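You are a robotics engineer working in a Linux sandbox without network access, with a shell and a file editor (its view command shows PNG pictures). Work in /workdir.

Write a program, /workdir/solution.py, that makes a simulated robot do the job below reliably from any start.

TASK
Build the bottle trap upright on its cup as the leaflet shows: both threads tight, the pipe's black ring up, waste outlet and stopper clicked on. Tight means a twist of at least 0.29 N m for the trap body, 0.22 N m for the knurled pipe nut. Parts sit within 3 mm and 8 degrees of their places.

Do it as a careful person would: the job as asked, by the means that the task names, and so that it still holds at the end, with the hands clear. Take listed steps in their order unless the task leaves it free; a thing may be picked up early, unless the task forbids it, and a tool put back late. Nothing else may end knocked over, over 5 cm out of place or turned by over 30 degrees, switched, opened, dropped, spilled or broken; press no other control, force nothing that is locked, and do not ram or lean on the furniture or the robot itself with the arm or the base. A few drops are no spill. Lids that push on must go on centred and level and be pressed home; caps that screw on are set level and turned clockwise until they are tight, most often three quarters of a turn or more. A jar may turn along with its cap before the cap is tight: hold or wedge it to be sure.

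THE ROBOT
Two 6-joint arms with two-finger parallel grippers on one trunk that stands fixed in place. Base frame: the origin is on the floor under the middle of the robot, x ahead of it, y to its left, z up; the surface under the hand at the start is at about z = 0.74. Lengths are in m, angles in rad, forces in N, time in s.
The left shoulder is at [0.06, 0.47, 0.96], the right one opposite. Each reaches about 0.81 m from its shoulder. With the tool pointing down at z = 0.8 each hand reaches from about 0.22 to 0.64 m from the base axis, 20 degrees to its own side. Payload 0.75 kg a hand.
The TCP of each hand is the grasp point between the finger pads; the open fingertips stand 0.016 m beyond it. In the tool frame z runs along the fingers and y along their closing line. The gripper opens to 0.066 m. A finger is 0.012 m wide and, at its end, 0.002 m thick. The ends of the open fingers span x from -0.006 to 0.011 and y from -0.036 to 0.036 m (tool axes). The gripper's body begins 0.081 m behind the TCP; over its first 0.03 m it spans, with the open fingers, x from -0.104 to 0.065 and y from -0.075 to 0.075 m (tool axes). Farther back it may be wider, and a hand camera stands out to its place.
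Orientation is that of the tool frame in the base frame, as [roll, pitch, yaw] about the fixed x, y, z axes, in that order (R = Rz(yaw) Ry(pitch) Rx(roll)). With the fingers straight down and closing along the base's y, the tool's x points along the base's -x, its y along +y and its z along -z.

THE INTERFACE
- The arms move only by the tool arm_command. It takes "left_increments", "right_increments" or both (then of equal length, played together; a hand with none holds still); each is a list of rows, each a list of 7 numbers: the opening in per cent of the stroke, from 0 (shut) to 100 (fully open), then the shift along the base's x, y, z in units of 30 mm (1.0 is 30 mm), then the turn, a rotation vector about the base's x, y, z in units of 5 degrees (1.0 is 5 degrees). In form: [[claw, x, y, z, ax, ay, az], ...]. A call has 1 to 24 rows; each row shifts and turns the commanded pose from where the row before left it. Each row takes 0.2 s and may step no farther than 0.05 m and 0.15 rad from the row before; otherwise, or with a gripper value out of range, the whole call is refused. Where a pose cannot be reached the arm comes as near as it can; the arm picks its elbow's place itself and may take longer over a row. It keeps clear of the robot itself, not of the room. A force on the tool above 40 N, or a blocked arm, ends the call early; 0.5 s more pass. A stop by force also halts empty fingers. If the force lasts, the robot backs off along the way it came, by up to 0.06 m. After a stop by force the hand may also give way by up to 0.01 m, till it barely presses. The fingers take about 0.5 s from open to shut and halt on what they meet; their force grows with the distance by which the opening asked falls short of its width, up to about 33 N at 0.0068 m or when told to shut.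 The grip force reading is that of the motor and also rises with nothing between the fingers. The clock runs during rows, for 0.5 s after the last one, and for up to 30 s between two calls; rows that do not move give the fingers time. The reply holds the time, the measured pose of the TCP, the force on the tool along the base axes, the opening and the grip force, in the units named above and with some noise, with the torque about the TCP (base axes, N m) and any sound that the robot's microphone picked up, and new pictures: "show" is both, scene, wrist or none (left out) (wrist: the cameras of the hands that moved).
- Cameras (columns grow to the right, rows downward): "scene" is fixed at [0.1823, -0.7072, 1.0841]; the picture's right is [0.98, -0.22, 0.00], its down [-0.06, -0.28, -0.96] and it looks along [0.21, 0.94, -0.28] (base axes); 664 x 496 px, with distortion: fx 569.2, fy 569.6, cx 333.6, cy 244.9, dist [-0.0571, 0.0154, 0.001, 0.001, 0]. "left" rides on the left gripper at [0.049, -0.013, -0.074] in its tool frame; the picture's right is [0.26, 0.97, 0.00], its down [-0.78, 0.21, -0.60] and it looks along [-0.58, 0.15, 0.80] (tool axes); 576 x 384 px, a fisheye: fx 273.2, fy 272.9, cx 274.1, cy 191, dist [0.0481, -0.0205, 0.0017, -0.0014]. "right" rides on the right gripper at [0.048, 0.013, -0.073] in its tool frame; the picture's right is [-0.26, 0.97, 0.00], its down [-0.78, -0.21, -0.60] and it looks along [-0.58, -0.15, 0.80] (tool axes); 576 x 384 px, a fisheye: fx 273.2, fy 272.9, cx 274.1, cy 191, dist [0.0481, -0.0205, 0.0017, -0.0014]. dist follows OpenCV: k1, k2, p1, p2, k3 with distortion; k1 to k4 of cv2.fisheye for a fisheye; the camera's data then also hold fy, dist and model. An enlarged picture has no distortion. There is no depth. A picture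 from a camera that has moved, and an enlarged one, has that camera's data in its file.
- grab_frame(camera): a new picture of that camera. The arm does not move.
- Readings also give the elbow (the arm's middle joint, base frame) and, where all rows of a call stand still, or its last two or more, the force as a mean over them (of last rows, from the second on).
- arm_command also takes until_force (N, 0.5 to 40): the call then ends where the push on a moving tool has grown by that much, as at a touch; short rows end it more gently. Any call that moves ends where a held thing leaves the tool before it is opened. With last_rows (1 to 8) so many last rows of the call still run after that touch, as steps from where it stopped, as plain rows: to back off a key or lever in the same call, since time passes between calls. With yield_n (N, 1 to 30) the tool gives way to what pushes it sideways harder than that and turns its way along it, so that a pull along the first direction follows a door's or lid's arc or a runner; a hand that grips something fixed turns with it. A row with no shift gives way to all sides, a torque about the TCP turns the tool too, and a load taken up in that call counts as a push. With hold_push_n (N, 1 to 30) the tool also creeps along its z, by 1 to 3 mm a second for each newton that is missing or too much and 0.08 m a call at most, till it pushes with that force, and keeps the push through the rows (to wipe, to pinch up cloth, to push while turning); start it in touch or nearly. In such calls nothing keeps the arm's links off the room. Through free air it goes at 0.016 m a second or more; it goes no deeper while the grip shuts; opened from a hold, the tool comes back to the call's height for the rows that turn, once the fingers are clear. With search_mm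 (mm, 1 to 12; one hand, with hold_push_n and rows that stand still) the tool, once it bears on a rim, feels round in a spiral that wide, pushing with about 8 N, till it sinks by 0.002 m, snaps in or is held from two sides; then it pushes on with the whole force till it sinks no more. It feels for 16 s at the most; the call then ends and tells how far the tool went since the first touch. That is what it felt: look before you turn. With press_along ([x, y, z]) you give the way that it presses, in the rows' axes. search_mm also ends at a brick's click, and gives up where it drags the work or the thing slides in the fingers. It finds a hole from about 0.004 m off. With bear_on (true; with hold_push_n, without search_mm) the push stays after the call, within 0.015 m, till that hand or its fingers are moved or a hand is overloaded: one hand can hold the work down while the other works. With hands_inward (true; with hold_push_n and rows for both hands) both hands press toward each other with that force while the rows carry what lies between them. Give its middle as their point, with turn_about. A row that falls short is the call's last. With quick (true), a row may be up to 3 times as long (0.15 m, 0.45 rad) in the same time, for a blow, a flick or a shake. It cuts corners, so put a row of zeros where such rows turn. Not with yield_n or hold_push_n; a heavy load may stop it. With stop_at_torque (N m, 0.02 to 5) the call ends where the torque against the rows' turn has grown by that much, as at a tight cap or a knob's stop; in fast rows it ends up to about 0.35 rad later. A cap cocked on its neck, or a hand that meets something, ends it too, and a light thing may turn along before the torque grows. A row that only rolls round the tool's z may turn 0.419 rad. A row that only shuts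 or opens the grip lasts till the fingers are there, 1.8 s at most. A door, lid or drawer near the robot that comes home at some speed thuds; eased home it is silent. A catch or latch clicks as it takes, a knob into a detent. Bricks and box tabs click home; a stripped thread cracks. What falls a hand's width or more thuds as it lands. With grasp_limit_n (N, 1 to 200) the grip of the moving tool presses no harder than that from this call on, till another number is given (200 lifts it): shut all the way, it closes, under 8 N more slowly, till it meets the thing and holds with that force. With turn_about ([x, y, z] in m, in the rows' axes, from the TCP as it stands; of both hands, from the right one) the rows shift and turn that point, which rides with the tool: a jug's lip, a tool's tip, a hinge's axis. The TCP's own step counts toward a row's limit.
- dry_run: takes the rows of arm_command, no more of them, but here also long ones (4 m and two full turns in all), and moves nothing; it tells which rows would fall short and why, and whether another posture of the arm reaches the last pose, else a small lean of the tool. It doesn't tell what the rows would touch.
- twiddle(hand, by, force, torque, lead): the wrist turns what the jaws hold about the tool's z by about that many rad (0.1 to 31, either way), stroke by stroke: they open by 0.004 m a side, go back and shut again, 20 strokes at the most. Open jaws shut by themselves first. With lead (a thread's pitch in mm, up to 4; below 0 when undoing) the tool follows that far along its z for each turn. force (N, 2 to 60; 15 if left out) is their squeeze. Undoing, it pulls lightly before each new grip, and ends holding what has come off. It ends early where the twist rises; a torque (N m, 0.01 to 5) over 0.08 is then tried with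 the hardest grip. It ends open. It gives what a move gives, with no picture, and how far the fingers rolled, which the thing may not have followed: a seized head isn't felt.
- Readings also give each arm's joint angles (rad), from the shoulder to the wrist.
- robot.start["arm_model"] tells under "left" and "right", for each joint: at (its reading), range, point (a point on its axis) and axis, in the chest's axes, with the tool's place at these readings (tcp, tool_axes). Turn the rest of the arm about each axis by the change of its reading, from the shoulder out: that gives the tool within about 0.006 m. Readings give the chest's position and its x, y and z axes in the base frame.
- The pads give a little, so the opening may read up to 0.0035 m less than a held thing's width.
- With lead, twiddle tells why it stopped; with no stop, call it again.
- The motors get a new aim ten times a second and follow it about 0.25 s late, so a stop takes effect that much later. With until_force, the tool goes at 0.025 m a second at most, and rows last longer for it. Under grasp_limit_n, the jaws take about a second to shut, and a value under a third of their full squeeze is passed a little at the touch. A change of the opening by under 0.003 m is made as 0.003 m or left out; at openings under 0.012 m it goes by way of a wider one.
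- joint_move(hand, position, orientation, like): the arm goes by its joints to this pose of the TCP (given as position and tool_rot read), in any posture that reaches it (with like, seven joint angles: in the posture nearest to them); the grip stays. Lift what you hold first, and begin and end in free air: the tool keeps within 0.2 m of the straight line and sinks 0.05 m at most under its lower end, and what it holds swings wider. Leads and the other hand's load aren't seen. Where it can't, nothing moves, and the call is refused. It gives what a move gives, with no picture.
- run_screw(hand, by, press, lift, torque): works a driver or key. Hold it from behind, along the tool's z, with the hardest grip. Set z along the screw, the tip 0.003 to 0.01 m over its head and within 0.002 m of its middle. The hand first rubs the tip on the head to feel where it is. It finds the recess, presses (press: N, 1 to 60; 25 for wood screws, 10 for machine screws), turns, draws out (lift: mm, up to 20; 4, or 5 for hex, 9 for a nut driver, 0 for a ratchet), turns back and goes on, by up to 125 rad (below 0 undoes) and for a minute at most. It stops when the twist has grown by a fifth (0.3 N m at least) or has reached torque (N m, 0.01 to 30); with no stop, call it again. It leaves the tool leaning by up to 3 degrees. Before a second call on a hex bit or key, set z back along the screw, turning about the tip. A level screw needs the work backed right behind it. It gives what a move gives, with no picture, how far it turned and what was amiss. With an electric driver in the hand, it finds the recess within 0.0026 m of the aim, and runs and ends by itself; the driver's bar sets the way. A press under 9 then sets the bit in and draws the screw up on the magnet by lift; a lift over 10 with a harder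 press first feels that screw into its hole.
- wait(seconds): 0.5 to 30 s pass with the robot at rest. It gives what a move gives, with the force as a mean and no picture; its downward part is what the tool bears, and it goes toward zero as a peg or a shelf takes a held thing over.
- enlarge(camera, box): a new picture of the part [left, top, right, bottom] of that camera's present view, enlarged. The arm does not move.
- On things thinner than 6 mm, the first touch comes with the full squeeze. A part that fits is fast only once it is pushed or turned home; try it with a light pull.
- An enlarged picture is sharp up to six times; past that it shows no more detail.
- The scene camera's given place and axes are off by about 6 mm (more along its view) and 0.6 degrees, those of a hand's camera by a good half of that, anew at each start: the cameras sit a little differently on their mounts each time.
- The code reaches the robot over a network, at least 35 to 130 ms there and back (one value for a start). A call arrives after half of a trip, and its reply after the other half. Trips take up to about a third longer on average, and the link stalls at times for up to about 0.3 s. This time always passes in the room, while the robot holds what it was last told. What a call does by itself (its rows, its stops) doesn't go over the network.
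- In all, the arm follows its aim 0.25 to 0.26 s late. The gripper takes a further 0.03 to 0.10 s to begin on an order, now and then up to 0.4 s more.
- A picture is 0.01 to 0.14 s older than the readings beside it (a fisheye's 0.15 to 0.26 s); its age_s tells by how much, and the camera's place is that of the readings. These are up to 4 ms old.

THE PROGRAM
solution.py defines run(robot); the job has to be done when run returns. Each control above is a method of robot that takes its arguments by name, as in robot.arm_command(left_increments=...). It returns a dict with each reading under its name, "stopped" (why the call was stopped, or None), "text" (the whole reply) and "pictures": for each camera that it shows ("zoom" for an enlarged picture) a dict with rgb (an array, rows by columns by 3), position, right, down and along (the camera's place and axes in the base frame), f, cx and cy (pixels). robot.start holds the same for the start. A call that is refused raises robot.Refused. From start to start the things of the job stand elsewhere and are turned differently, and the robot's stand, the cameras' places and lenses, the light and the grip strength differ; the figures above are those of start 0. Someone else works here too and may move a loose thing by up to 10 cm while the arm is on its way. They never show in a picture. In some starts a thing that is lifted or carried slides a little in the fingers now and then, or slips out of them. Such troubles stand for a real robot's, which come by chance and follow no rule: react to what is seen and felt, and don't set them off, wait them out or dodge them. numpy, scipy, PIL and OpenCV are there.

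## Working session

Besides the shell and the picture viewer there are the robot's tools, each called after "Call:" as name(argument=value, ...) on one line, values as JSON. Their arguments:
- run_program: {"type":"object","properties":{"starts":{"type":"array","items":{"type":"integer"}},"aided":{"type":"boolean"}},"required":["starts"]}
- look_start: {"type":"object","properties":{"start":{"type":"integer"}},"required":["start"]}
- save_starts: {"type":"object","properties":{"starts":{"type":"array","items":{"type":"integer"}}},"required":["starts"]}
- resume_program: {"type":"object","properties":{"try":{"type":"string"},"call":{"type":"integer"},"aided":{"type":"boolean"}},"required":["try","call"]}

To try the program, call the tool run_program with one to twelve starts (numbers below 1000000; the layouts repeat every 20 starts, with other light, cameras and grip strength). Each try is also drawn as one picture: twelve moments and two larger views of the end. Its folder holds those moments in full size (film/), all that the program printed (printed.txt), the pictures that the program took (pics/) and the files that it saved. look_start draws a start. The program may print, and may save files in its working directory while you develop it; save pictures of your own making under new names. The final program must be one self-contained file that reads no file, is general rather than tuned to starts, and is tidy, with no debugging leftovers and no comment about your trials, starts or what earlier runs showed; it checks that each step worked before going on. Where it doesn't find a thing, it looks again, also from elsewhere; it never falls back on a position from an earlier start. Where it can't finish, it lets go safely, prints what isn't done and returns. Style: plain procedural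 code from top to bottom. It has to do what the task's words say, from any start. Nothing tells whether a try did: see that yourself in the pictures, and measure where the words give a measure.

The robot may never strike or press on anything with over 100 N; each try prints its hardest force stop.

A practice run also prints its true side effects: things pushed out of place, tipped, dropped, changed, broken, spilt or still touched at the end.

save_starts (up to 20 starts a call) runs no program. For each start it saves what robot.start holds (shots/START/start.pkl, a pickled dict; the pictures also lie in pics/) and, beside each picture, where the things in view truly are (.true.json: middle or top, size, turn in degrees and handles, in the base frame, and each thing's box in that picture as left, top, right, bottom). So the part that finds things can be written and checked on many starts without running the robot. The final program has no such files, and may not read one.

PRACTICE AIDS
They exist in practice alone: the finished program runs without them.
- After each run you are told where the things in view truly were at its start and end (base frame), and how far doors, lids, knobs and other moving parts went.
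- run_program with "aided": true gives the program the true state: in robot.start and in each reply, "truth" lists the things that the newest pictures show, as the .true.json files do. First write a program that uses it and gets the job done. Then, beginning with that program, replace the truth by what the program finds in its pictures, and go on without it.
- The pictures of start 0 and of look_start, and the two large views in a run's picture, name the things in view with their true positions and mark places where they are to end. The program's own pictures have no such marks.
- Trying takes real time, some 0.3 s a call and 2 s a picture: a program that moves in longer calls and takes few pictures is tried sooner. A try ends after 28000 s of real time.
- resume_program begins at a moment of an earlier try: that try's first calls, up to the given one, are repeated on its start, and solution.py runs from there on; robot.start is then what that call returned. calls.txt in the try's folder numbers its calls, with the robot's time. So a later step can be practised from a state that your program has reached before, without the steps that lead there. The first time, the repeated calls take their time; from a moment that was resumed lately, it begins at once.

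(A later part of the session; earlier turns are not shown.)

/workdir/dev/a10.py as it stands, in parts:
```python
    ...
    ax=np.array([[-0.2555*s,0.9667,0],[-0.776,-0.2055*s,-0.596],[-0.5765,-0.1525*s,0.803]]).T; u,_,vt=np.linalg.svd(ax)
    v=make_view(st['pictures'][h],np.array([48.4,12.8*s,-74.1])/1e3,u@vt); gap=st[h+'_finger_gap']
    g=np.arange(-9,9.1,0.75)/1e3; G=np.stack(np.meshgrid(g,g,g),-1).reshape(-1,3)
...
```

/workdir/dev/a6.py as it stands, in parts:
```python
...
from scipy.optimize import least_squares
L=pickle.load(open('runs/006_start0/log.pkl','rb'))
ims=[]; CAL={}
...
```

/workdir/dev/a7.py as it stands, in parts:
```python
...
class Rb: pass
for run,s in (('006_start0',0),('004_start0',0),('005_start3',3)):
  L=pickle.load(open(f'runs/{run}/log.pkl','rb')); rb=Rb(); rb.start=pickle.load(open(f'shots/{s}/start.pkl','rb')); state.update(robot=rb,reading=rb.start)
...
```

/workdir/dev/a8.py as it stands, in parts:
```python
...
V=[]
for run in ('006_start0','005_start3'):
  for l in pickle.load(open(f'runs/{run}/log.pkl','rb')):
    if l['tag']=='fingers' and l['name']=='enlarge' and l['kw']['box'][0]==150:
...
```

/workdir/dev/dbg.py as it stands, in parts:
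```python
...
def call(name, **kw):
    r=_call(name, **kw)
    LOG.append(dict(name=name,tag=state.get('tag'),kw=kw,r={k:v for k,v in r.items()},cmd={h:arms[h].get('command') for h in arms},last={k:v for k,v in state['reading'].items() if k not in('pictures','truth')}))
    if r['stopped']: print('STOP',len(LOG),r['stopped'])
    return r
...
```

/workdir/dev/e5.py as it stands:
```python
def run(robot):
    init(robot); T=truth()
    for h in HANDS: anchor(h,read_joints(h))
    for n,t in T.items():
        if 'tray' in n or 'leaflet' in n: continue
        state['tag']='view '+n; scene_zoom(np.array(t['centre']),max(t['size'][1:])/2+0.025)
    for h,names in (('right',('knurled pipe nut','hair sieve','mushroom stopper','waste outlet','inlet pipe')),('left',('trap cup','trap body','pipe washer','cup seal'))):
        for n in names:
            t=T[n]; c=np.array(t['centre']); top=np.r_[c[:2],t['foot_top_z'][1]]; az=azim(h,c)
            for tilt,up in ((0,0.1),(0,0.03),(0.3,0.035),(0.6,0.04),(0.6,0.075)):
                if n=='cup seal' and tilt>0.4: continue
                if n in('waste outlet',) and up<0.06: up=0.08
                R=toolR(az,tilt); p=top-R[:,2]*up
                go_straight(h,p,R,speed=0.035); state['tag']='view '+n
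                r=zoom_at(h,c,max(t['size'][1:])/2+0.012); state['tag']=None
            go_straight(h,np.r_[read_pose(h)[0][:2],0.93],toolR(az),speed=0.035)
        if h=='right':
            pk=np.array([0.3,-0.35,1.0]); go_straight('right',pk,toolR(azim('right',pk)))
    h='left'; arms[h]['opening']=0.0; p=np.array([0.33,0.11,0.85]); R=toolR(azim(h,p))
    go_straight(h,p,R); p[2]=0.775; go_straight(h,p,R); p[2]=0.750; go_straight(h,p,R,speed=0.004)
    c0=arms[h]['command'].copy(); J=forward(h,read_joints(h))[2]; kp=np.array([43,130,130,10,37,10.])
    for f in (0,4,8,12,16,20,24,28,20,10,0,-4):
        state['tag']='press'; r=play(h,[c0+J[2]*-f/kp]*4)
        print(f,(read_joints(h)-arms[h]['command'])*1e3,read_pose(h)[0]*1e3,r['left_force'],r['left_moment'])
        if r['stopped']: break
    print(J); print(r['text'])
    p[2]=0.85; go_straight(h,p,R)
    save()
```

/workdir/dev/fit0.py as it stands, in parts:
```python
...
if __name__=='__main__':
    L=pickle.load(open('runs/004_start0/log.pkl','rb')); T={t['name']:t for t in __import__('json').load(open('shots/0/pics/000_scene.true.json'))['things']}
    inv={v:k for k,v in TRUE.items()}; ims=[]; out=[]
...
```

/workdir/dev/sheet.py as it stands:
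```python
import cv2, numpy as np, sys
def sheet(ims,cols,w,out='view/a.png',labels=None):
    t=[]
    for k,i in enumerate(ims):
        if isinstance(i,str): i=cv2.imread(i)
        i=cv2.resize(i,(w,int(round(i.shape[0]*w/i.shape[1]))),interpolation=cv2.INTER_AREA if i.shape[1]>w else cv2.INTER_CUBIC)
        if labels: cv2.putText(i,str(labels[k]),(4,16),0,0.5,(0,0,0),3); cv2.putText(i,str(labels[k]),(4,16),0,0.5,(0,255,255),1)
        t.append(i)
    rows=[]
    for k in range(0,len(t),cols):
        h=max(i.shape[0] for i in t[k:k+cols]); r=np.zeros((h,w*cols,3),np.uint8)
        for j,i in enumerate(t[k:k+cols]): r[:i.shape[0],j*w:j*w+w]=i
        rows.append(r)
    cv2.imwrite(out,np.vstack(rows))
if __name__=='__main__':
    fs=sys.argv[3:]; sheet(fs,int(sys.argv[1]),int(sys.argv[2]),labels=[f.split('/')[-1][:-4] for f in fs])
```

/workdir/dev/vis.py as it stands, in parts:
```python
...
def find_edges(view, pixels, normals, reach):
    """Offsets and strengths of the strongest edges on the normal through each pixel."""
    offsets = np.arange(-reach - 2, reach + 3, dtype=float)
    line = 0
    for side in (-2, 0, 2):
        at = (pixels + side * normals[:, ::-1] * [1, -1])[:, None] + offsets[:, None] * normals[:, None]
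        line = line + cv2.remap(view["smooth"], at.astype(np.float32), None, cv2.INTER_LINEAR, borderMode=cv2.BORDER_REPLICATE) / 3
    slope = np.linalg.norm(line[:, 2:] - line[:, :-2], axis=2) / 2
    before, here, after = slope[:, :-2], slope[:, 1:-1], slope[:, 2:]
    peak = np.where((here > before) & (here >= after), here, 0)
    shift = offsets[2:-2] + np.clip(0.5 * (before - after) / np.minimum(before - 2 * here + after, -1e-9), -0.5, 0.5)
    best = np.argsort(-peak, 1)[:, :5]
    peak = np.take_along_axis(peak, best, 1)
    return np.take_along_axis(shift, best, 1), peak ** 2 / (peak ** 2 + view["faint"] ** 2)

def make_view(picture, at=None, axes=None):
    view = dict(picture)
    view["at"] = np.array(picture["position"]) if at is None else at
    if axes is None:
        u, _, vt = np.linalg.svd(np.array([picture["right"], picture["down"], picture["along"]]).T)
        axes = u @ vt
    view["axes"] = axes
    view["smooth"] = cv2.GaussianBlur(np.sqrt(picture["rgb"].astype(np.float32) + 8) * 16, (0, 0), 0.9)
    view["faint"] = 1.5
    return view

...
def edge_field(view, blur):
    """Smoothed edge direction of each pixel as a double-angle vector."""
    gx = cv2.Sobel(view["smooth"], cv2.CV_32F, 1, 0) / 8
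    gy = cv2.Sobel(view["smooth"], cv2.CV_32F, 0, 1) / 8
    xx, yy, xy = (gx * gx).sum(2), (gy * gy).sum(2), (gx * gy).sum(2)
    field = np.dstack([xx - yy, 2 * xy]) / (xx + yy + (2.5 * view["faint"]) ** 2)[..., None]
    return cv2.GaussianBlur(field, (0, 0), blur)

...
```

View /workdir/view/a.png

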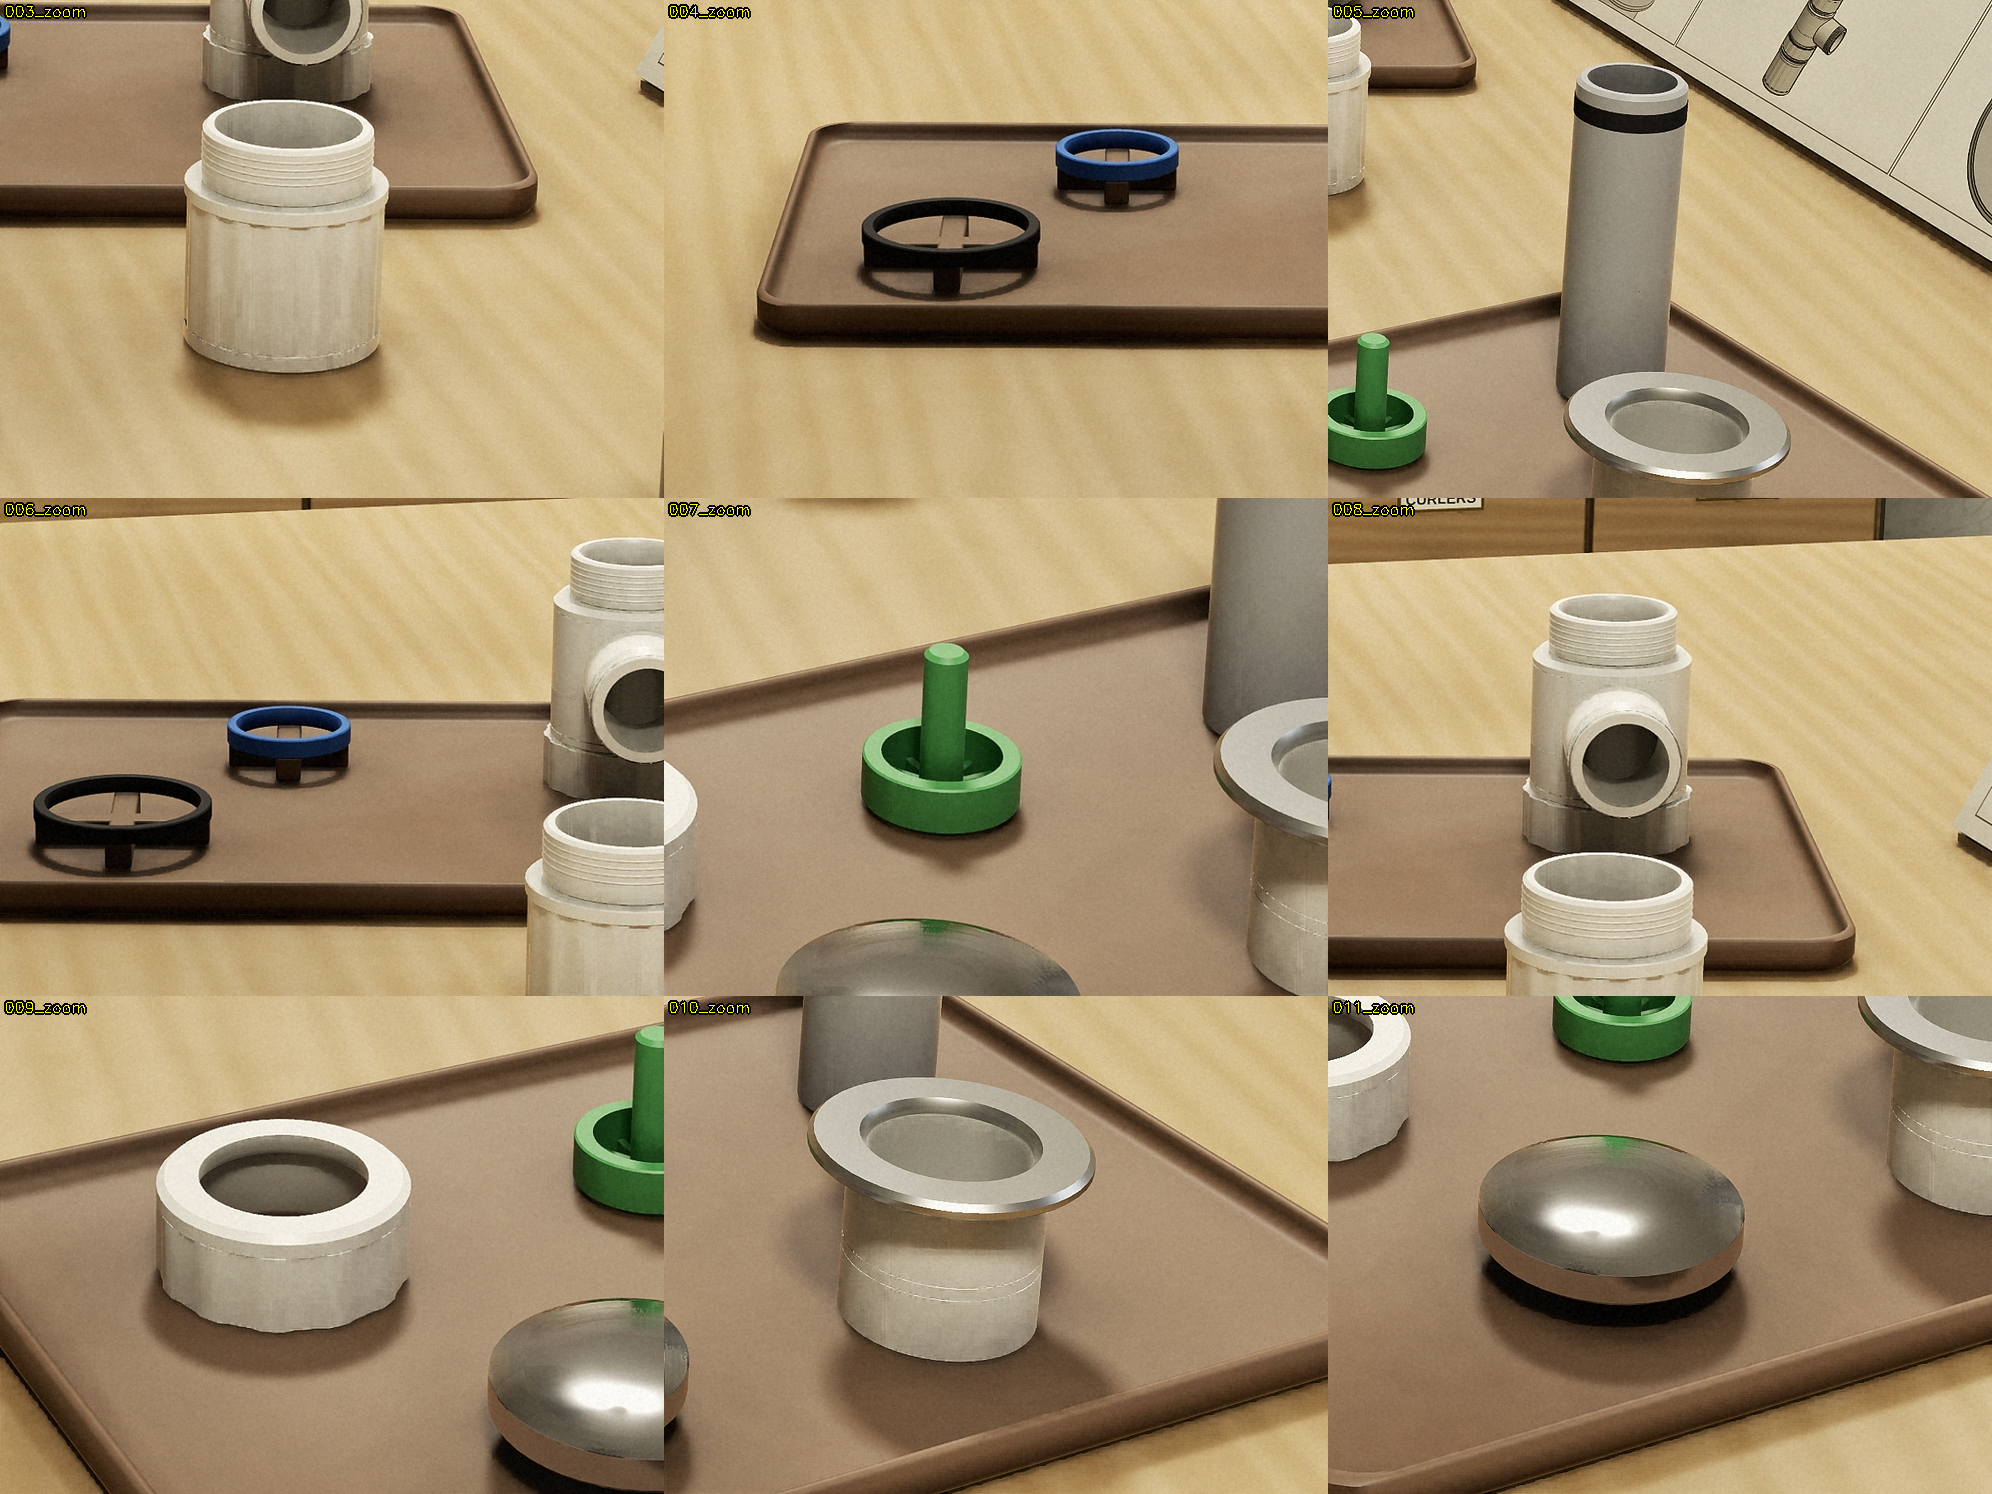

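```bash
cd /workdir; cp dev/vis.py dev/vis_old.py; cat > dev/p1_geo.py <<'EOF'
import math

import cv2
import numpy as np
from scipy.spatial import ConvexHull
from scipy.spatial.transform import Rotation

UP = np.array([0.0, 0.0, 1.0])
EOF
cat > dev/p3_vis.py <<'EOF'

# Corners of a finger in tool axes, y counted from its side of the gap.
FINGER = np.array([[x, y, z] for z, xs, ys in ((16, (-1.5, 8.3), (0, 1.9)), (-14, (-12, 14.4), (2.9, 15)), (-45, (-23, 28), (5.9, 29)), (-85, (-25, 25), (9, 30))) for x in xs for y in ys]) / 1000
FINGER_FACES = np.unique(ConvexHull(FINGER).equations.round(6), axis=0)
FINGER_EDGES = ((3, 7), (2, 0), (0, 4))


def unit(vector):
    return np.asarray(vector, float) / np.linalg.norm(vector)


def turn(vector):
    return Rotation.from_rotvec(vector).as_matrix()


def turn_between(a, b):
    return Rotation.from_matrix(b @ a.T).as_rotvec()


def nearest_rotation(matrix):
    u, _, vt = np.linalg.svd(matrix)
    return u @ vt


def across(axis, hint):
    first = hint - axis * (hint @ axis)
    first = unit(first if np.linalg.norm(first) > 1e-9 else np.cross(axis, [0.6, 0.8, 0.0]))
    return first, np.cross(axis, first)


def project(view, points):
    local = (np.asarray(points) - view["at"]) @ view["axes"]
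    x, y, z = local[..., 0], local[..., 1], local[..., 2]
    if view.get("model") == "fisheye":
        radius = np.hypot(x, y) + 1e-12
        angle = np.arctan2(radius, z)
        k, a2 = view["dist"], angle * angle
        scale = angle * (1 + a2 * (k[0] + a2 * (k[1] + a2 * (k[2] + a2 * k[3])))) / radius
    else:
        scale = 1 / np.maximum(z, 1e-4)
    return np.stack([view["cx"] + view["f"] * scale * x, view["cy"] + view.get("fy", view["f"]) * scale * y], -1)


def make_view(picture, at, axes, fingers=()):
    smooth = cv2.GaussianBlur(np.sqrt(picture["rgb"].astype(np.float32) + 8) * 16, (0, 0), 0.9)
    return {**picture, "at": at, "axes": axes, "fingers": fingers, "smooth": smooth}


def inside(view, pixels, margin=4):
    height, width = view["rgb"].shape[:2]
    return (pixels[..., 0] > margin) & (pixels[..., 0] < width - margin) & (pixels[..., 1] > margin) & (pixels[..., 1] < height - margin)


def behind_fingers(view, points):
    hit = np.zeros(len(points), bool)
    for origin, axes in view["fingers"]:
        normals = FINGER_FACES[:, :3] @ axes.T
        start = normals @ (view["at"] - origin) + FINGER_FACES[:, 3] - 0.0007
        rate = (points - view["at"]) @ normals.T
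        crossing = -start / np.where(np.abs(rate) < 1e-12, 1e-12, rate)
        enter, leave = np.where(rate < 0, crossing, 0).max(1), np.where(rate >= 0, crossing, 1).min(1)
        hit |= enter < np.minimum(leave, 1)
    return hit


def behind_part(name, base, axis, eye, points):
    """Which points a turned part hides from the eye."""
    profile = PROFILES[name]
    start, ray = points - base, eye - points
    z0, dz = start @ axis, ray @ axis
    a = (ray * ray).sum(1) - dz * dz
    b = (start * ray).sum(1) - z0 * dz
    c = (start * start).sum(1) - z0 * z0
    r1, z1 = profile[:, :1], profile[:, 1:]
    r2, z2 = np.roll(r1, -1, 0), np.roll(z1, -1, 0)
    rise = np.where(np.abs(z2 - z1) < 2e-6, 2e-6, z2 - z1)
    slope = (r2 - r1) / rise
    r0, dr = r1 + slope * (z0 - z1), slope * dz
    qa, qb, qc = a - dr * dr, b - r0 * dr, c - r0 * r0
    disc = qb * qb - qa * qc
    root = np.sqrt(np.maximum(disc, 0))
    hit = np.zeros(len(points), bool)
    for sign in (-1, 1):
        t = (-qb + sign * root) / np.where(np.abs(qa) < 1e-14, 1e-14, qa)
        share = (z0 + t * dz - z1) / rise
        hit |= ((disc > 0) & (t > 0) & (t < 1) & (share >= 0) & (share <= 1)).any(0)
    return hit


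def part_edges(name, base, axis, eye, spacing):
    """Points and tangents on the rims and the silhouette of a turned part."""
    profile = PROFILES[name]
    e1, e2 = across(axis, eye - base)
    far, high = (eye - base) @ e1, (eye - base) @ axis
    step = np.roll(profile, -1, 0) - profile
    normal = np.stack([step[:, 1], -step[:, 0]], 1) / np.linalg.norm(step, axis=1)[:, None]
    rows = [np.zeros((0, 10))]
    for i, (_, _, marks) in enumerate(SECTIONS[name]):
        (r, z), (nr, nz) = profile[i], normal[i]
        if "R" in marks:
            count = max(16, int(2 * math.pi * r / spacing))
            phi = (np.arange(count) + 0.5) * 2 * math.pi / count
            rows.append(np.stack(np.broadcast_arrays(phi, r, z, *unit(normal[i] + normal[i - 1]), 1.0, 0.0, 0.0, i, 0.0), 1))
        if "S" in marks and abs(cosine := (r - nz * (high - z) / nr) / max(far, 1e-6)) < 0.97:
            length = np.linalg.norm(step[i])
            count = max(1, int(length / spacing))
            share = np.tile((np.arange(count) + 0.5) / count, 2)
            phi = np.repeat([1, -1], count) * math.acos(cosine)
            rows.append(np.stack(np.broadcast_arrays(phi, r + share * step[i, 0], z + share * step[i, 1], nr, nz, 0.0, *step[i] / length, i, share), 1))
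    phi, r, z, nr, nz, tphi, tr, tz, corner, share = np.vstack(rows).T[:, :, None]
    radial = np.cos(phi) * e1 + np.sin(phi) * e2
    return base + r * radial + z * axis, tphi * np.cross(axis, radial) + tr * radial + tz * axis, nr * radial + nz * axis, np.hstack([corner, share, radial])


def solids(thing):
    """The turned solids of a thing: name, foot and axis of each."""
    found = [(name, thing["base"] + height * thing["axis"], thing["axis"]) for name, height in thing["parts"].items()]
    if "body" in thing["parts"] and thing.get("spout") is not None:
        found.append(("spout", thing["base"] + (thing["parts"]["body"] + SPOUT_HEIGHT) * thing["axis"], across(thing["axis"], thing["spout"])[0]))
    return found


def in_sight(view, points, things):
    seen = inside(view, project(view, points)) & ~behind_fingers(view, points)
    for thing in things:
        for solid in solids(thing):
            seen[seen] = ~behind_part(*solid, view["at"], points[seen])
    return seen


def outline(view, thing, spacing, others=()):
    """The edge points of a thing that the camera sees, with their tangents."""
    points, tangents, outward, _ = map(np.vstack, zip(*(part_edges(*solid, view["at"], spacing) for solid in solids(thing))))
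    seen = in_sight(view, points + 1e-4 * outward, [thing, *others])
    return points[seen], tangents[seen]


def edge_normals(view, points, tangents):
    pixels = project(view, points)
    along = project(view, points + 1e-4 * tangents) - pixels
    along /= np.linalg.norm(along, axis=-1)[..., None] + 1e-12
    return pixels, np.stack([-along[..., 1], along[..., 0]], -1)


def find_edges(view, pixels, normals, reach):
    """Offsets and strengths of the strongest edges on the normal through each pixel."""
    offsets = np.arange(-reach - 2, reach + 3, dtype=float)
    line = 0
    for side in (-2, 0, 2):
        at = (pixels + side * normals[:, ::-1] * [1, -1])[:, None] + offsets[:, None] * normals[:, None]
        line = line + cv2.remap(view["smooth"], at.astype(np.float32), None, cv2.INTER_LINEAR, borderMode=cv2.BORDER_REPLICATE) / 3
    slope = np.linalg.norm(line[:, 2:] - line[:, :-2], axis=2) / 2
    before, here, after = slope[:, :-2], slope[:, 1:-1], slope[:, 2:]
    peak = np.where((here > before) & (here >= after), here, 0)
    shift = offsets[2:-2] + np.clip(0.5 * (before - after) / np.minimum(before - 2 * here + after, -1e-9), -0.5, 0.5)
    best = np.argsort(-peak, 1)[:, :5]
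    peak = np.take_along_axis(peak, best, 1)
    return np.take_along_axis(shift, best, 1), peak ** 2 / (peak ** 2 + 1.5 ** 2)


def edge_field(view, blur):
    """Smoothed edge direction of each pixel as a double-angle vector."""
    gx = cv2.Sobel(view["smooth"], cv2.CV_32F, 1, 0) / 8
    gy = cv2.Sobel(view["smooth"], cv2.CV_32F, 0, 1) / 8
    xx, yy, xy = (gx * gx).sum(2), (gy * gy).sum(2), (gx * gy).sum(2)
    return cv2.GaussianBlur(np.dstack([xx - yy, 2 * xy]) / (xx + yy + 14)[..., None], (0, 0), blur)


def edge_score(field, pixels, normals):
    value = cv2.remap(field, pixels.astype(np.float32), None, cv2.INTER_LINEAR)
    nx, ny = normals[..., 0], normals[..., 1]
    return (value[..., 0] * (nx * nx - ny * ny) + value[..., 1] * 2 * nx * ny).mean(-1)


def snap(view, points, tangents, centre, blur, stiffness, pull):
    """The shift and turn about centre that lay model edges on the picture's edges, and the share that match."""
    pixels, normals = edge_normals(view, points, tangents)
    offsets, strengths = find_edges(view, pixels, normals, int(3 * blur + 2))
    slope = np.stack([((project(view, points + 1e-5 * e) - pixels) * normals).sum(1) / 1e-5 for e in np.eye(3)], 1)
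    jacobian = np.hstack([slope, np.cross(points - centre, slope)])
    move = np.zeros(6)
    for _ in range(6):
        belief = strengths * np.exp(-0.5 * ((offsets - (jacobian @ move)[:, None]) / blur) ** 2)
        belief /= (belief.sum(1)[:, None] + 0.15) * blur ** 2
        move = np.linalg.solve(jacobian.T @ (belief.sum(1)[:, None] * jacobian) + np.diag(stiffness), jacobian.T @ (belief * offsets).sum(1) + stiffness * pull)
    return move, (strengths * np.exp(-0.5 * ((offsets - (jacobian @ move)[:, None]) / 1.2) ** 2)).max(1).mean()


def height_of(thing):
    return max(height + PROFILES[name][:, 1].max() for name, height in thing["parts"].items())


def refine(view, thing, others=(), blurs=(5, 3, 2, 1.3, 1, 1), lean=0.05):
    thing, upright = {**thing, "match": 0.0}, thing["axis"]
    stiffness = np.array([1e4, 1e4, 1e4, *[10 / lean ** 2] * 3])
    for blur in blurs:
        points, tangents = outline(view, thing, 0.001, others)
        if len(points) < 30:
            return {**thing, "match": 0.0}
        centre = points.mean(0)
        move, thing["match"] = snap(view, points, tangents, centre, blur, stiffness, np.r_[0, 0, 0, np.cross(thing["axis"], upright)])
        thing["base"], thing["axis"] = centre + move[:3] + turn(move[3:]) @ (thing["base"] - centre), turn(move[3:]) @ thing["axis"]
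    return thing


def fit(view, thing, others=(), span=0.012, depth=0.012, lean=0.05):
    """The place and axis near the given ones at which a thing best matches the picture."""
    points, tangents = outline(view, thing, 0.003, others)
    if len(points) < 10:
        return {**thing, "match": 0.0}
    ray = points.mean(0) - view["at"]
    e1, e2 = across(unit(ray), view["axes"][:, 0])
    field = edge_field(view, max(1, 0.0006 * view["f"] / np.linalg.norm(ray)))
    grid = np.arange(-span, span + 1e-9, 0.001)
    plane = (grid[:, None, None] * e1 + grid[:, None] * e2).reshape(-1, 3)
    starts = []
    for deep in np.linspace(-depth, depth, 2 * math.ceil(depth / 0.004) + 1):
        shifts = plane + deep * unit(ray)
        scores = edge_score(field, *edge_normals(view, points + shifts[:, None], tangents))
        starts.append((scores.max(), shifts[scores.argmax()]))
    starts.sort(key=lambda start: -start[0])
    return max((refine(view, {**thing, "base": thing["base"] + shift}, others, lean=lean) for _, shift in starts[:4]), key=lambda found: found["match"])


def find_mount(picture, at, axes, gap):
    """Where a hand's camera sits in tool axes, from the edges of the fingers in its picture."""
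    view = make_view(picture, at, axes)
    share = np.linspace(0.08, 0.92, 16)[:, None]
    edges = [((FINGER[a] + [0, gap / 2, 0]) * [1, side, 1], (FINGER[b] - FINGER[a]) * [1, side, 1]) for side in (-1, 1) for a, b in FINGER_EDGES]
    points = np.vstack([start + share * way for start, way in edges])
    tangents = np.repeat([unit(way) for _, way in edges], len(share), 0)
    grid = np.arange(-0.0105, 0.011, 0.00075)
    shifts = np.stack(np.meshgrid(grid, grid, grid), -1).reshape(-1, 3)
    view["at"] = at - shifts[edge_score(edge_field(view, 2.0), *edge_normals(view, points + shifts[:, None], tangents)).argmax()]
    for blur in (3, 2, 1, 1):
        seen = inside(view, project(view, points))
        move, match = snap(view, points[seen], tangents[seen], view["at"], blur, np.array([1e4] * 3 + [1e9] * 3), np.zeros(6))
        view["at"] = view["at"] - move[:3]
    return view["at"], match
EOF
cat > dev/param_shapes.py <<'EOF'
# symbolic sections (mm); R rim is an edge, S next segment gives a silhouette
SYM={
'cup':("[(0,0,''),(rf,0,'RS'),(rf,3,''),(rw,3,'S'),(rw,z1,''),(rs,z1,'RS'),(rs,z2,'R'),(rn,z2,'RS'),(rn,z3,'R'),(rt,60,'R'),(rb,60,'R'),(rb,z4,'R'),(22,z4-.01,''),(22,z5,'R'),(0,z5,'')]",dict(rf=26,rw=25.7,z1=42,rs=26.3,z2=45,rn=22,z3=58.8,rt=21,rb=18.7,z4=45,z5=3)),
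'seal':("[(ri,0,'R'),(ro,0,'RS'),(ro,z1,'R'),(rt,5,'R'),(ri,5,'R')]",dict(ri=22.5,ro=26.4,z1=4.4,rt=25.7)),
'washer':("[(ri,0,'R'),(ro,0,'RS'),(ro,z1,'R'),(rt,6,'R'),(ri,6,'R')]",dict(ri=16,ro=19.4,z1=5,rt=18.4)),
'body':("[(22.5,0,''),(rc,0,'RS'),(rc,z1,'R'),(rw,z1,'S'),(rw,z2,'R'),(rs,z3,'R'),(rn,z3,'RS'),(rn,z4,'R'),(rt,76,'R'),(rb,76,'R'),(rb,z5,'R'),(21,z5-.01,''),(21,17,''),(22.5,17,'')]",dict(rc=26.6,z1=16,rw=24.5,z2=59.5,rs=23,z3=61,rn=20,z4=75,rt=19,rb=16.5,z5=61)),
'spout':("[(rb,20,''),(ro,20,'S'),(ro,z1,''),(rt,z1,'S'),(rt,z2,'R'),(rb,z2,'R')]",dict(ro=17,rt=17.4,z1=44,z2=56,rb=13.5,SH=41)),
'pipe':("[(rb,0,''),(ro,0,'RS'),(ro,z1,'RS'),(ro,z2,'RS'),(ro,z3,'R'),(rt,100,'R'),(rb,100,'R')]",dict(rb=12.5,ro=15.4,z1=88.5,z2=94.5,z3=98.5,rt=14.2)),
'nut':("[(ri,0,'R'),(rf,0,'RS'),(rf,z1,''),(ro,z1,'S'),(ro,z2,'R'),(rt,20,'R'),(rb,20,'R'),(rb,z3,'R'),(ri,z3,'')]",dict(ri=20.5,rf=24.1,z1=16,ro=24.4,z2=18.5,rt=23,rb=16,z3=17)),
'outlet':("[(16,0,''),(rw,0,'RS'),(rw,z1,''),(ro,z1,'RS'),(ro,z2,'R'),(rt,40,'R'),(rm,40,'R'),(rb,z3,'R'),(rb,z4,''),(rl,z4,'R'),(rl,z5,'R'),(16,z5,'')]",dict(rw=20,z1=37,ro=28,z2=38.7,rt=26.7,rm=17.7,rb=16.2,z3=38.3,z4=17,rl=12.5,z5=15)),
'sieve':("[(0,0,''),(ro,0,'RS'),(ro,z1,'R'),(rt,z2,'R'),(ri,z2,'R'),(ri,2,''),(rs,2,'S'),(rs,z3,'R'),(rp,34,'R'),(0,34,'')]",dict(ro=15.4,z1=9.3,rt=14.7,z2=10,ri=12,rs=4.3,z3=33,rp=3.3)),
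'stopper':("[(0,0,''),(rg,0,'RS'),(rg,z1,''),(ro,z1,'RS'),(ro,z2,'RS'),(22,z2+(19-z2)*.35,'S'),(16,z2+(19-z2)*.66,'S'),(9,z2+(19-z2)*.89,''),(0,19,'')]",dict(rg=25,z1=5,ro=27,z2=11)),
}
TRUE={'cup':'trap cup','seal':'cup seal','washer':'pipe washer','body':'trap body','pipe':'inlet pipe','nut':'knurled pipe nut','outlet':'waste outlet','sieve':'hair sieve','stopper':'mushroom stopper'}
EOF
cat > dev/lib.py <<'EOF'
# dev loader: exec this to get the program's functions plus helpers
import sys,pickle,json,os,glob; sys.path.insert(0,'/workdir/dev')
from sheet import sheet
from param_shapes import SYM,TRUE
NAME={v:k for k,v in TRUE.items()}
for f in ('p1_geo','p2_shapes','p3_vis'):
    if os.path.exists(f'/workdir/dev/{f}.py'): exec(open(f'/workdir/dev/{f}.py').read())
np.set_printoptions(precision=2, suppress=True, linewidth=220)
def nominal(h):
    s=-1 if h=='left' else 1
    return np.array([48.4,12.8*s,-74.1])/1e3,nearest_rotation(np.array([[-0.2555*s,0.9667,0],[-0.776,-0.2055*s,-0.596],[-0.5765,-0.1525*s,0.803]]).T)
def overlay(view,things,sc=1,crop=None):
    im=cv2.resize(view['rgb'][...,::-1].copy(),None,fx=sc,fy=sc,interpolation=cv2.INTER_CUBIC); allp=[]
    for k,t in enumerate(things):
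        pts,_=outline(view,t,0.0015,[o for o in things if o is not t]); px=(project(view,pts)+0.5)*sc-0.5; allp.append(px)
        for u,v in px: cv2.circle(im,(int(u*16),int(v*16)),14,[(0,0,255),(0,200,0),(255,0,255)][k%3],-1,cv2.LINE_AA,4)
    if crop and len(px:=np.vstack(allp)):
        c=(px.min(0)+px.max(0))/2; r=int((px.max(0)-px.min(0)).max()/2+12*sc); im=cv2.getRectSubPix(im,(2*r,2*r),(float(c[0]),float(c[1])))
    return im
def pose_of(r,h): return np.array(r[h+'_position']),Rotation.from_euler('xyz',r[h+'_tool_rot']).as_matrix()
def hand_view(pic,r,h,eye):
    p,R=pose_of(r,h); g=r[h+'_finger_gap']
    return make_view(pic,p+R@eye,R@nominal(h)[1],[(p+R[:,1]*s*g/2,R*[1,s,1]) for s in (-1,1)])
EOF
cat > dev/b1.py <<'EOF'
exec(open('/workdir/dev/lib.py').read())
def setp():
    global SECTIONS,PROFILES,SPOUT_HEIGHT
    SECTIONS={k:eval(s,dict(p)) for k,(s,p) in SYM.items()}; PROFILES={k:np.array([c[:2] for c in v])/1e3 for k,v in SECTIONS.items()}; SPOUT_HEIGHT=SYM['spout'][1]['SH']/1e3
setp()
if __name__=='__main__':
    L6=pickle.load(open('runs/006_start0/log.pkl','rb')); EYE={}
    for l in L6:
        if l['tag']=='fingers' and l['name']=='enlarge' and l['kw']['box'][0]==150:
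            h=l['kw']['camera']; e,m=find_mount(l['r']['pictures']['zoom'],*nominal(h),l['last'][h+'_finger_gap']); print(h,(e-nominal(h)[0])*1e3,m); EYE.setdefault(h,e)
    T={t['name']:t for t in json.load(open('shots/0/pics/000_scene.true.json'))['things']}; O=[]
    for run in ('007_start0','004_start0','006_start0'):
      for l in pickle.load(open(f'runs/{run}/log.pkl','rb')):
        n=(l['tag'] or '').replace('view ','').replace('roll ','')
        if l['name']!='enlarge' or n not in NAME or (run[2]=='4' and n=='trap cup'): continue
        h=l['kw']['camera']; pic=l['r']['pictures']['zoom']; t=T[n]
        v=make_view(pic,np.array(pic['position']),nearest_rotation(np.array([pic['right'],pic['down'],pic['along']]).T)) if h=='scene' else hand_view(pic,l['last'],h,EYE[h])
        b0=np.array([*t['centre'][:2],t['foot_top_z'][0]]); y=np.radians(t['yaw'])
        ax=UP if h=='scene' else unit([0.01,0.06,1]) if h=='left' else unit([0.04,-0.02,1])
        th=fit(v,dict(parts={NAME[n]:0.},base=b0,axis=ax,spout=np.array([np.cos(y),np.sin(y),0])),span=0.02,depth=0.004 if h=='scene' else 0.012)
        print(run,n,h,(th['base']-b0)*1e3,np.degrees(th['axis'][:2]),round(th['match'],2)); O.append(dict(view=v,thing=th,name=NAME[n],cam=h,true=b0,last=l['last'],run=run))
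    pickle.dump(O,open('/tmp/O.pkl','wb'))
EOF
time python3 dev/b1.py
```

```text
right [ 5.29  1.29 -6.39] 0.9743670185958552
right [ 5.32  1.28 -6.42] 0.9928301097994942
right [ 5.18  1.22 -6.11] 0.9938574168796969
right [ 18.44   7.89 -30.  ] 0.48257131721055174
left [ 4.88 -0.45 -0.01] 0.9363944428497338
left [ 4.86 -0.45  0.04] 0.9636172594841756
left [ 4.65 -0.4   0.56] 0.9813603268080492
left [ 18.21  -7.11 -22.22] 0.4526439629048789
007_start0 trap cup scene [-15.4   -2.88   7.29] [ 0.3 -1. ] 0.76
007_start0 cup seal scene [-19.12 -29.3   17.16] [ 0.45 -0.61] 0.69
007_start0 inlet pipe scene [-1.59 21.96 -3.86] [ 0.35 -0.62] 0.71
007_start0 pipe washer scene [-23.72 -39.26  20.07] [0.58 0.26] 0.76
007_start0 hair sieve scene [-21.79 -28.69  22.5 ] [0.7  0.12] 0.67
007_start0 trap body scene [-17.78   1.36  10.33] [ 0.71 -0.53] 0.61
007_start0 knurled pipe nut scene [-12.89 -10.88  12.22] [ 0.61 -0.31] 0.76
007_start0 waste outlet scene [-15.5   -7.5    9.69] [ 0.24 -0.73] 0.72
007_start0 mushroom stopper scene [-8.37  7.42  5.52] [ 0.43 -0.59] 0.82
007_start0 knurled pipe nut right [-6.62 -0.2   5.02] [ 1.48 -1.93] 0.68
007_start0 knurled pipe nut right [-3.52 -3.28  2.99] [ 1.01 -1.68] 0.65
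007_start0 knurled pipe nut right [-1.43 -6.27  2.56] [ 3.38 -1.65] 0.75
007_start0 knurled pipe nut right [  3.27 -11.04   0.29] [ 3.62 -2.03] 0.76
007_start0 knurled pipe nut right [  1.82 -11.14   0.83] [ 3.71 -1.95] 0.74
007_start0 hair sieve right [-8.36  0.18 11.19] [ 1.25 -2.18] 0.61
007_start0 hair sieve right [-5.33 -2.26  7.34] [ 0.44 -2.35] 0.59
007_start0 hair sieve right [-2.89 -5.47  4.38] [-0.13 -4.14] 0.56
007_start0 hair sieve right [ -2.36 -10.44   4.64] [ 3.64 -3.1 ] 0.6
007_start0 hair sieve right [ -2.43 -11.24   5.35] [ 3.12 -3.32] 0.58
007_start0 mushroom stopper right [-6.38  1.9   3.97] [ 1.83 -1.78] 0.84
007_start0 mushroom stopper right [-2.2  -1.25  4.22] [ 1.72 -1.64] 0.86
007_start0 mushroom stopper right [-0.11 -4.66  3.39] [ 2.75 -2.31] 0.82
007_start0 mushroom stopper right [ 4.44 -9.98  2.22] [ 3.03 -2.58] 0.77
007_start0 mushroom stopper right [ 3.46 -9.51  1.88] [ 3.18 -2.86] 0.79
007_start0 waste outlet right [-7.84  2.31  7.07] [ 1.95 -2.04] 0.73
007_start0 waste outlet right [-7.63  1.7   5.29] [ 1.97 -2.04] 0.73
007_start0 waste outlet right [-5.7  -2.76  3.93] [ 2.39 -3.06] 0.69
007_start0 waste outlet right [-3.79 -8.52  1.7 ] [ 3.33 -3.79] 0.7
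007_start0 waste outlet right [-3.8  -7.98  1.75] [ 3.31 -3.72] 0.69
007_start0 inlet pipe right [-10.72   2.94   7.34] [ 2.19 -2.15] 0.82
007_start0 inlet pipe right [-7.82  0.09  4.18] [ 2.27 -2.01] 0.86
007_start0 inlet pipe right [-7.35  0.29  2.12] [ 2.29 -2.96] 0.81
007_start0 inlet pipe right [-6.05 -2.65  0.26] [ 3.42 -3.71] 0.76
007_start0 inlet pipe right [-7.47 -2.39  0.8 ] [ 3.52 -3.74] 0.78
007_start0 trap cup left [ -7.23 -12.34   5.15] [0.68 4.1 ] 0.66
007_start0 trap cup left [-5.17 -7.45  2.74] [0.31 4.19] 0.67
007_start0 trap cup left [-2.4  -4.85  4.95] [-0.15  3.61] 0.68
007_start0 trap cup left [0.83 1.5  5.87] [0.02 2.8 ] 0.66
007_start0 trap cup left [0.14 0.54 6.89] [0.01 2.88] 0.68
007_start0 trap body left [2.72 3.3  3.36] [-1.5   2.36] 0.44
007_start0 trap body left [1.09 6.34 2.21] [-0.81  4.24] 0.48
007_start0 trap body left [ 3.66  9.37 -1.31] [2.3 2.6] 0.47
007_start0 trap body left [ 3.33 17.46  5.17] [-1.29  2.22] 0.47
007_start0 trap body left [ 3.4  16.16  6.68] [-1.52  2.36] 0.5
007_start0 pipe washer left [-2.42 -7.93  9.03] [-1.37  4.15] 0.55
007_start0 pipe washer left [-1.99 -2.37  4.53] [-2.05  3.14] 0.59
007_start0 pipe washer left [-2.13  2.48  6.1 ] [-1.08  2.46] 0.61
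007_start0 pipe washer left [-1.7  10.13  6.61] [-1.04  1.42] 0.59
007_start0 pipe washer left [-2.23  8.9   8.35] [-1.04  1.71] 0.59
007_start0 cup seal left [-4.2  -8.74  6.01] [-2.62  4.41] 0.65
007_start0 cup seal left [-3.83 -4.08  4.13] [-0.75  2.19] 0.58
007_start0 cup seal left [-1.35  1.12  5.32] [0.25 1.68] 0.57
004_start0 trap body left [0.38 5.88 3.65] [-0.58  3.49] 0.5
004_start0 trap body left [ 4.65 18.93  6.48] [-1.32  2.54] 0.49
004_start0 pipe washer left [-2.5  -3.54  6.1 ] [-1.78  3.1 ] 0.55
004_start0 pipe washer left [-3.6   4.82 13.35] [-1.12  2.5 ] 0.59
004_start0 cup seal left [-3.06 -4.39  4.4 ] [-2.03  3.68] 0.53
004_start0 cup seal left [-2.66  1.83 11.6 ] [0.05 2.65] 0.52
004_start0 knurled pipe nut right [-3.42 -4.86  3.58] [ 2.19 -0.84] 0.64
004_start0 knurled pipe nut right [  1.55 -13.23   2.22] [ 3.72 -2.26] 0.75
004_start0 mushroom stopper right [-1.88 -2.36  3.77] [ 2.13 -1.65] 0.87
004_start0 mushroom stopper right [ 2.96 -9.9   1.41] [ 3.31 -3.  ] 0.79
004_start0 waste outlet right [-4.48 -2.97  4.09] [ 1.79 -1.87] 0.64
004_start0 waste outlet right [ -1.4  -13.31   1.07] [ 2.56 -3.69] 0.71
004_start0 hair sieve right [-4.76 -4.09  7.54] [ 0.13 -3.07] 0.55
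004_start0 hair sieve right [ -1.99 -16.4    6.39] [ 2.95 -3.12] 0.59
004_start0 inlet pipe right [-8.49 -0.42  4.49] [ 2.55 -2.31] 0.84
004_start0 inlet pipe right [  2.3  -12.61  -1.89] [ 3.08 -3.39] 0.68
006_start0 knurled pipe nut right [-4.96 -2.62  3.53] [ 1.27 -1.87] 0.66
006_start0 knurled pipe nut right [-2.38 -0.42  4.06] [ 3.17 -1.42] 0.67
006_start0 knurled pipe nut right [-3.31 -2.32  4.06] [ 2.44 -2.34] 0.66
006_start0 knurled pipe nut right [-4.79 -2.03  4.13] [ 1.36 -1.82] 0.66
006_start0 knurled pipe nut right [-5.02 -0.59  4.21] [ 1.4 -0.9] 0.66
006_start0 knurled pipe nut right [-3.73  0.01  3.96] [ 2.35 -0.36] 0.69
006_start0 knurled pipe nut right [-4.54 -2.14  4.19] [ 1.31 -1.79] 0.66
006_start0 trap cup left [-5.32 -8.6   3.29] [0.4  4.15] 0.63
006_start0 trap cup left [-4.99 -8.79  3.6 ] [1.38 2.69] 0.62
006_start0 trap cup left [-5.16 -9.27  3.67] [0.34 3.06] 0.62
006_start0 trap cup left [-5.02 -8.47  3.86] [0.28 4.16] 0.64
006_start0 trap cup left [-4.7  -8.53  4.04] [1.3  4.47] 0.63
006_start0 trap cup left [-4.62 -8.18  3.67] [2.14 3.61] 0.66
006_start0 trap cup left [-5.39 -8.44  3.98] [0.31 4.12] 0.63
real	0m25.097s
user	0m23.588s
sys	0m2.543s
```

```bash
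cd /workdir; cat > dev/b2.py <<'EOF'
exec(open('/workdir/dev/b1.py').read().split("if __name__")[0])
def bundle(O,names,blurs=(3,3,2,2,1.5,1,1,1),fixed=(),sig0=0.5):
    keys=[(n,k) for n in names for k in SYM[n][1] if (n,k) not in fixed]; x0=np.array([SYM[n][1][k] for n,k in keys],float)
    for blur in blurs:
        dP={}
        for n,k in keys:
            p=dict(SYM[n][1]); p[k]+=1; dP[n,k]=np.array([c[:2] for c in eval(SYM[n][0],p)])/1e3-PROFILES[n]
        H=np.eye(len(keys))/sig0**2*10; g=(x0-np.array([SYM[n][1][k] for n,k in keys]))/sig0**2*10
        for o in O:
            v=o['view']; t=o['thing']=refine(v,o['thing'],o.get('others',()),blurs=(blur,),lean=0.3); P=[];T=[];D=[]
            for n,b,a in solids(t):
                p,tn,out,info=part_edges(n,b,a,v['at'],0.001); s=in_sight(v,p+1e-4*out,[t,*o.get('others',())]); p,tn,info=p[s],tn[s],info[s]
                d=np.zeros((len(p),len(keys),3)); i=info[:,0].astype(int); sh=info[:,1:2]
                for j,(m,k) in enumerate(keys):
                    if m==n: q=dP[m,k][i]*(1-sh)+np.roll(dP[m,k],-1,0)[i]*sh; d[:,j]=q[:,:1]*info[:,2:]+q[:,1:]*a+(t['axis']*1e-3 if k=='SH' else 0)
                P.append(p);T.append(tn);D.append(d)
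            P,T,D=map(np.concatenate,(P,T,D)); pix,nor=edge_normals(v,P,T); d,w=find_edges(v,pix,nor,int(3*blur+2))
            G=np.stack([((project(v,P+1e-5*e)-pix)*nor).sum(1)/1e-5 for e in np.eye(3)],1)
            A=np.hstack([G,np.cross(P-P.mean(0),G)]); B=np.einsum('nkj,nj->nk',D,G)
            p=w*np.exp(-0.5*(d/blur)**2); p/=(p.sum(1)[:,None]+0.15)*blur**2; W=p.sum(1); r=(p*d).sum(1)
            AA=np.linalg.inv(A.T@(W[:,None]*A)+np.eye(6)*1); AB=A.T@(W[:,None]*B)
            H+=B.T@(W[:,None]*B)-AB.T@AA@AB; g+=B.T@r-AB.T@AA@(A.T@r)
        for (n,k),dx in zip(keys,np.linalg.solve(H,g)): SYM[n][1][k]+=float(dx)
        setp()
    for n in names: print(n,{k:round(v,2) for k,v in SYM[n][1].items()})
    print('  match',np.array([o['thing']['match'] for o in O]))
if __name__=='__main__':
    O=pickle.load(open('/tmp/O.pkl','rb'))
    for n in sys.argv[1:]:
        Q=[o for o in O if o['name']==n]; bundle(Q,[n]+['spout']*(n=='body'),blurs=(5,4,4,3,3,3,2,2,2,1.5,1.5,1,1,1,1),fixed=[('seal','ro'),('washer','ro'),('nut','ro'),('stopper','ro')])
        print('  ',[((o['thing']['base']-o['true'])*1e3).round(1).tolist() for o in Q[:6]])
        sheet([overlay(o['view'],[o['thing']],2,True) for o in [Q[0]]+Q[2:6]+Q[-1:]],3,660,out=f'view/{n}.png')
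    pickle.dump(O,open('/tmp/O2.pkl','wb'))
EOF
time python3 dev/b2.py cup seal washer body pipe nut outlet sieve stopper
```

```text
cup {'rf': 26.03, 'rw': 26.11, 'z1': 42.33, 'rs': 26.78, 'z2': 45.44, 'rn': 22.37, 'z3': 58.57, 'rt': 22.25, 'rb': 19.34, 'z4': 41.71, 'z5': 4.48}
  match [0.76 0.78 0.7  0.67 0.69 0.71 0.7  0.64 0.65 0.7  0.67 0.69 0.69]
   [[-11.9, 8.6, 3.0], [-6.8, -12.9, 1.2], [-4.8, -7.9, 0.1], [-1.3, -5.7, 2.7], [3.1, -0.0, 4.2], [2.6, -1.2, 4.7]]
seal {'ri': 23.27, 'ro': 26.4, 'z1': 4.87, 'rt': 26.35}
  match [0.87 0.87 0.84 0.73 0.81 0.68]
   [[-17.0, -15.0, 12.4], [-4.1, -8.9, 4.9], [-2.9, -4.2, 2.3], [-0.8, 0.8, 4.1], [-3.0, -4.5, 3.8], [-1.2, 1.1, 10.0]]
washer {'ri': 16.79, 'ro': 19.4, 'z1': 5.13, 'rt': 19.5}
  match [0.8  0.83 0.76 0.72 0.78 0.76 0.75 0.73]
   [[-19.6, -18.6, 13.5], [-2.0, -8.1, 6.1], [-1.7, -2.4, 2.9], [-1.3, 2.3, 4.5], [-0.3, 9.9, 5.4], [-0.9, 8.7, 6.8]]
body {'rc': 27.25, 'z1': 15.94, 'rw': 25.48, 'z2': 59.95, 'rs': 23.36, 'z3': 61.89, 'rn': 20.37, 'z4': 75.05, 'rt': 19.7, 'rb': 17.53, 'z5': 59.68}
spout {'ro': 17.78, 'rt': 18.11, 'z1': 44.0, 'z2': 55.39, 'rb': 13.01, 'SH': 40.22}
  match [0.73 0.68 0.57 0.43 0.72 0.72 0.69 0.75]
   [[-10.0, 25.9, 3.7], [2.0, 1.0, 0.9], [4.4, 8.0, -0.4], [3.6, 11.3, -2.8], [4.8, 16.8, 3.7], [4.9, 15.3, 4.7]]
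pipe {'rb': 12.8, 'ro': 16.02, 'z1': 88.97, 'z2': 94.61, 'z3': 98.63, 'rt': 14.85}
  match [0.87 0.86 0.91 0.9  0.85 0.85 0.9  0.8 ]
   [[-8.3, 10.1, 0.8], [-9.4, 3.8, 1.0], [-6.4, 0.8, 0.6], [-6.9, 1.6, -0.4], [-5.0, -1.3, -1.5], [-6.0, -0.7, -1.6]]
nut {'ri': 21.04, 'rf': 24.34, 'z1': 16.0, 'ro': 24.4, 'z2': 18.43, 'rt': 22.94, 'rb': 16.23, 'z3': 16.81}
  match [0.82 0.82 0.79 0.84 0.81 0.82 0.84 0.81 0.76 0.77 0.74 0.77 0.77 0.77 0.76]
   [[-12.6, -9.9, 11.7], [-7.0, -0.5, 5.4], [-4.0, -3.6, 3.3], [-1.0, -5.9, 2.1], [3.6, -10.7, 0.1], [2.3, -10.7, 0.5]]
outlet {'rw': 20.17, 'z1': 37.35, 'ro': 28.58, 'z2': 38.7, 'rt': 27.42, 'rm': 18.18, 'rb': 16.67, 'z3': 37.16, 'z4': 17.4, 'rl': 11.64, 'z5': 14.65}
  match [0.89 0.91 0.91 0.86 0.86 0.87 0.82 0.85]
   [[-12.0, -0.4, 5.5], [-6.9, 2.9, 3.1], [-6.8, 2.2, 1.8], [-4.2, -1.9, 1.2], [-1.4, -7.4, -0.5], [-1.5, -6.9, -0.4]]
sieve {'ro': 16.4, 'z1': 10.08, 'rt': 16.42, 'z2': 10.3, 'ri': 12.47, 'rs': 4.57, 'z3': 32.89, 'rp': 3.54}
  match [0.85 0.9  0.88 0.85 0.82 0.82 0.84 0.82]
   [[-7.3, 12.8, -0.4], [-6.1, 2.0, -1.0], [-3.0, -0.7, -1.0], [-0.1, -3.4, -1.7], [3.5, -6.3, -2.4], [3.5, -6.6, -2.7]]
stopper {'rg': 24.23, 'z1': 4.93, 'ro': 27, 'z2': 11.03}
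  match [0.84 0.84 0.85 0.87 0.78 0.82 0.86 0.83]
   [[-8.3, 7.6, 5.4], [-6.4, 1.9, 3.9], [-2.2, -1.2, 4.2], [-0.1, -4.7, 3.4], [4.5, -10.0, 2.2], [3.5, -9.5, 1.8]]
real	0m11.440s
user	0m10.591s
sys	0m1.154s
```

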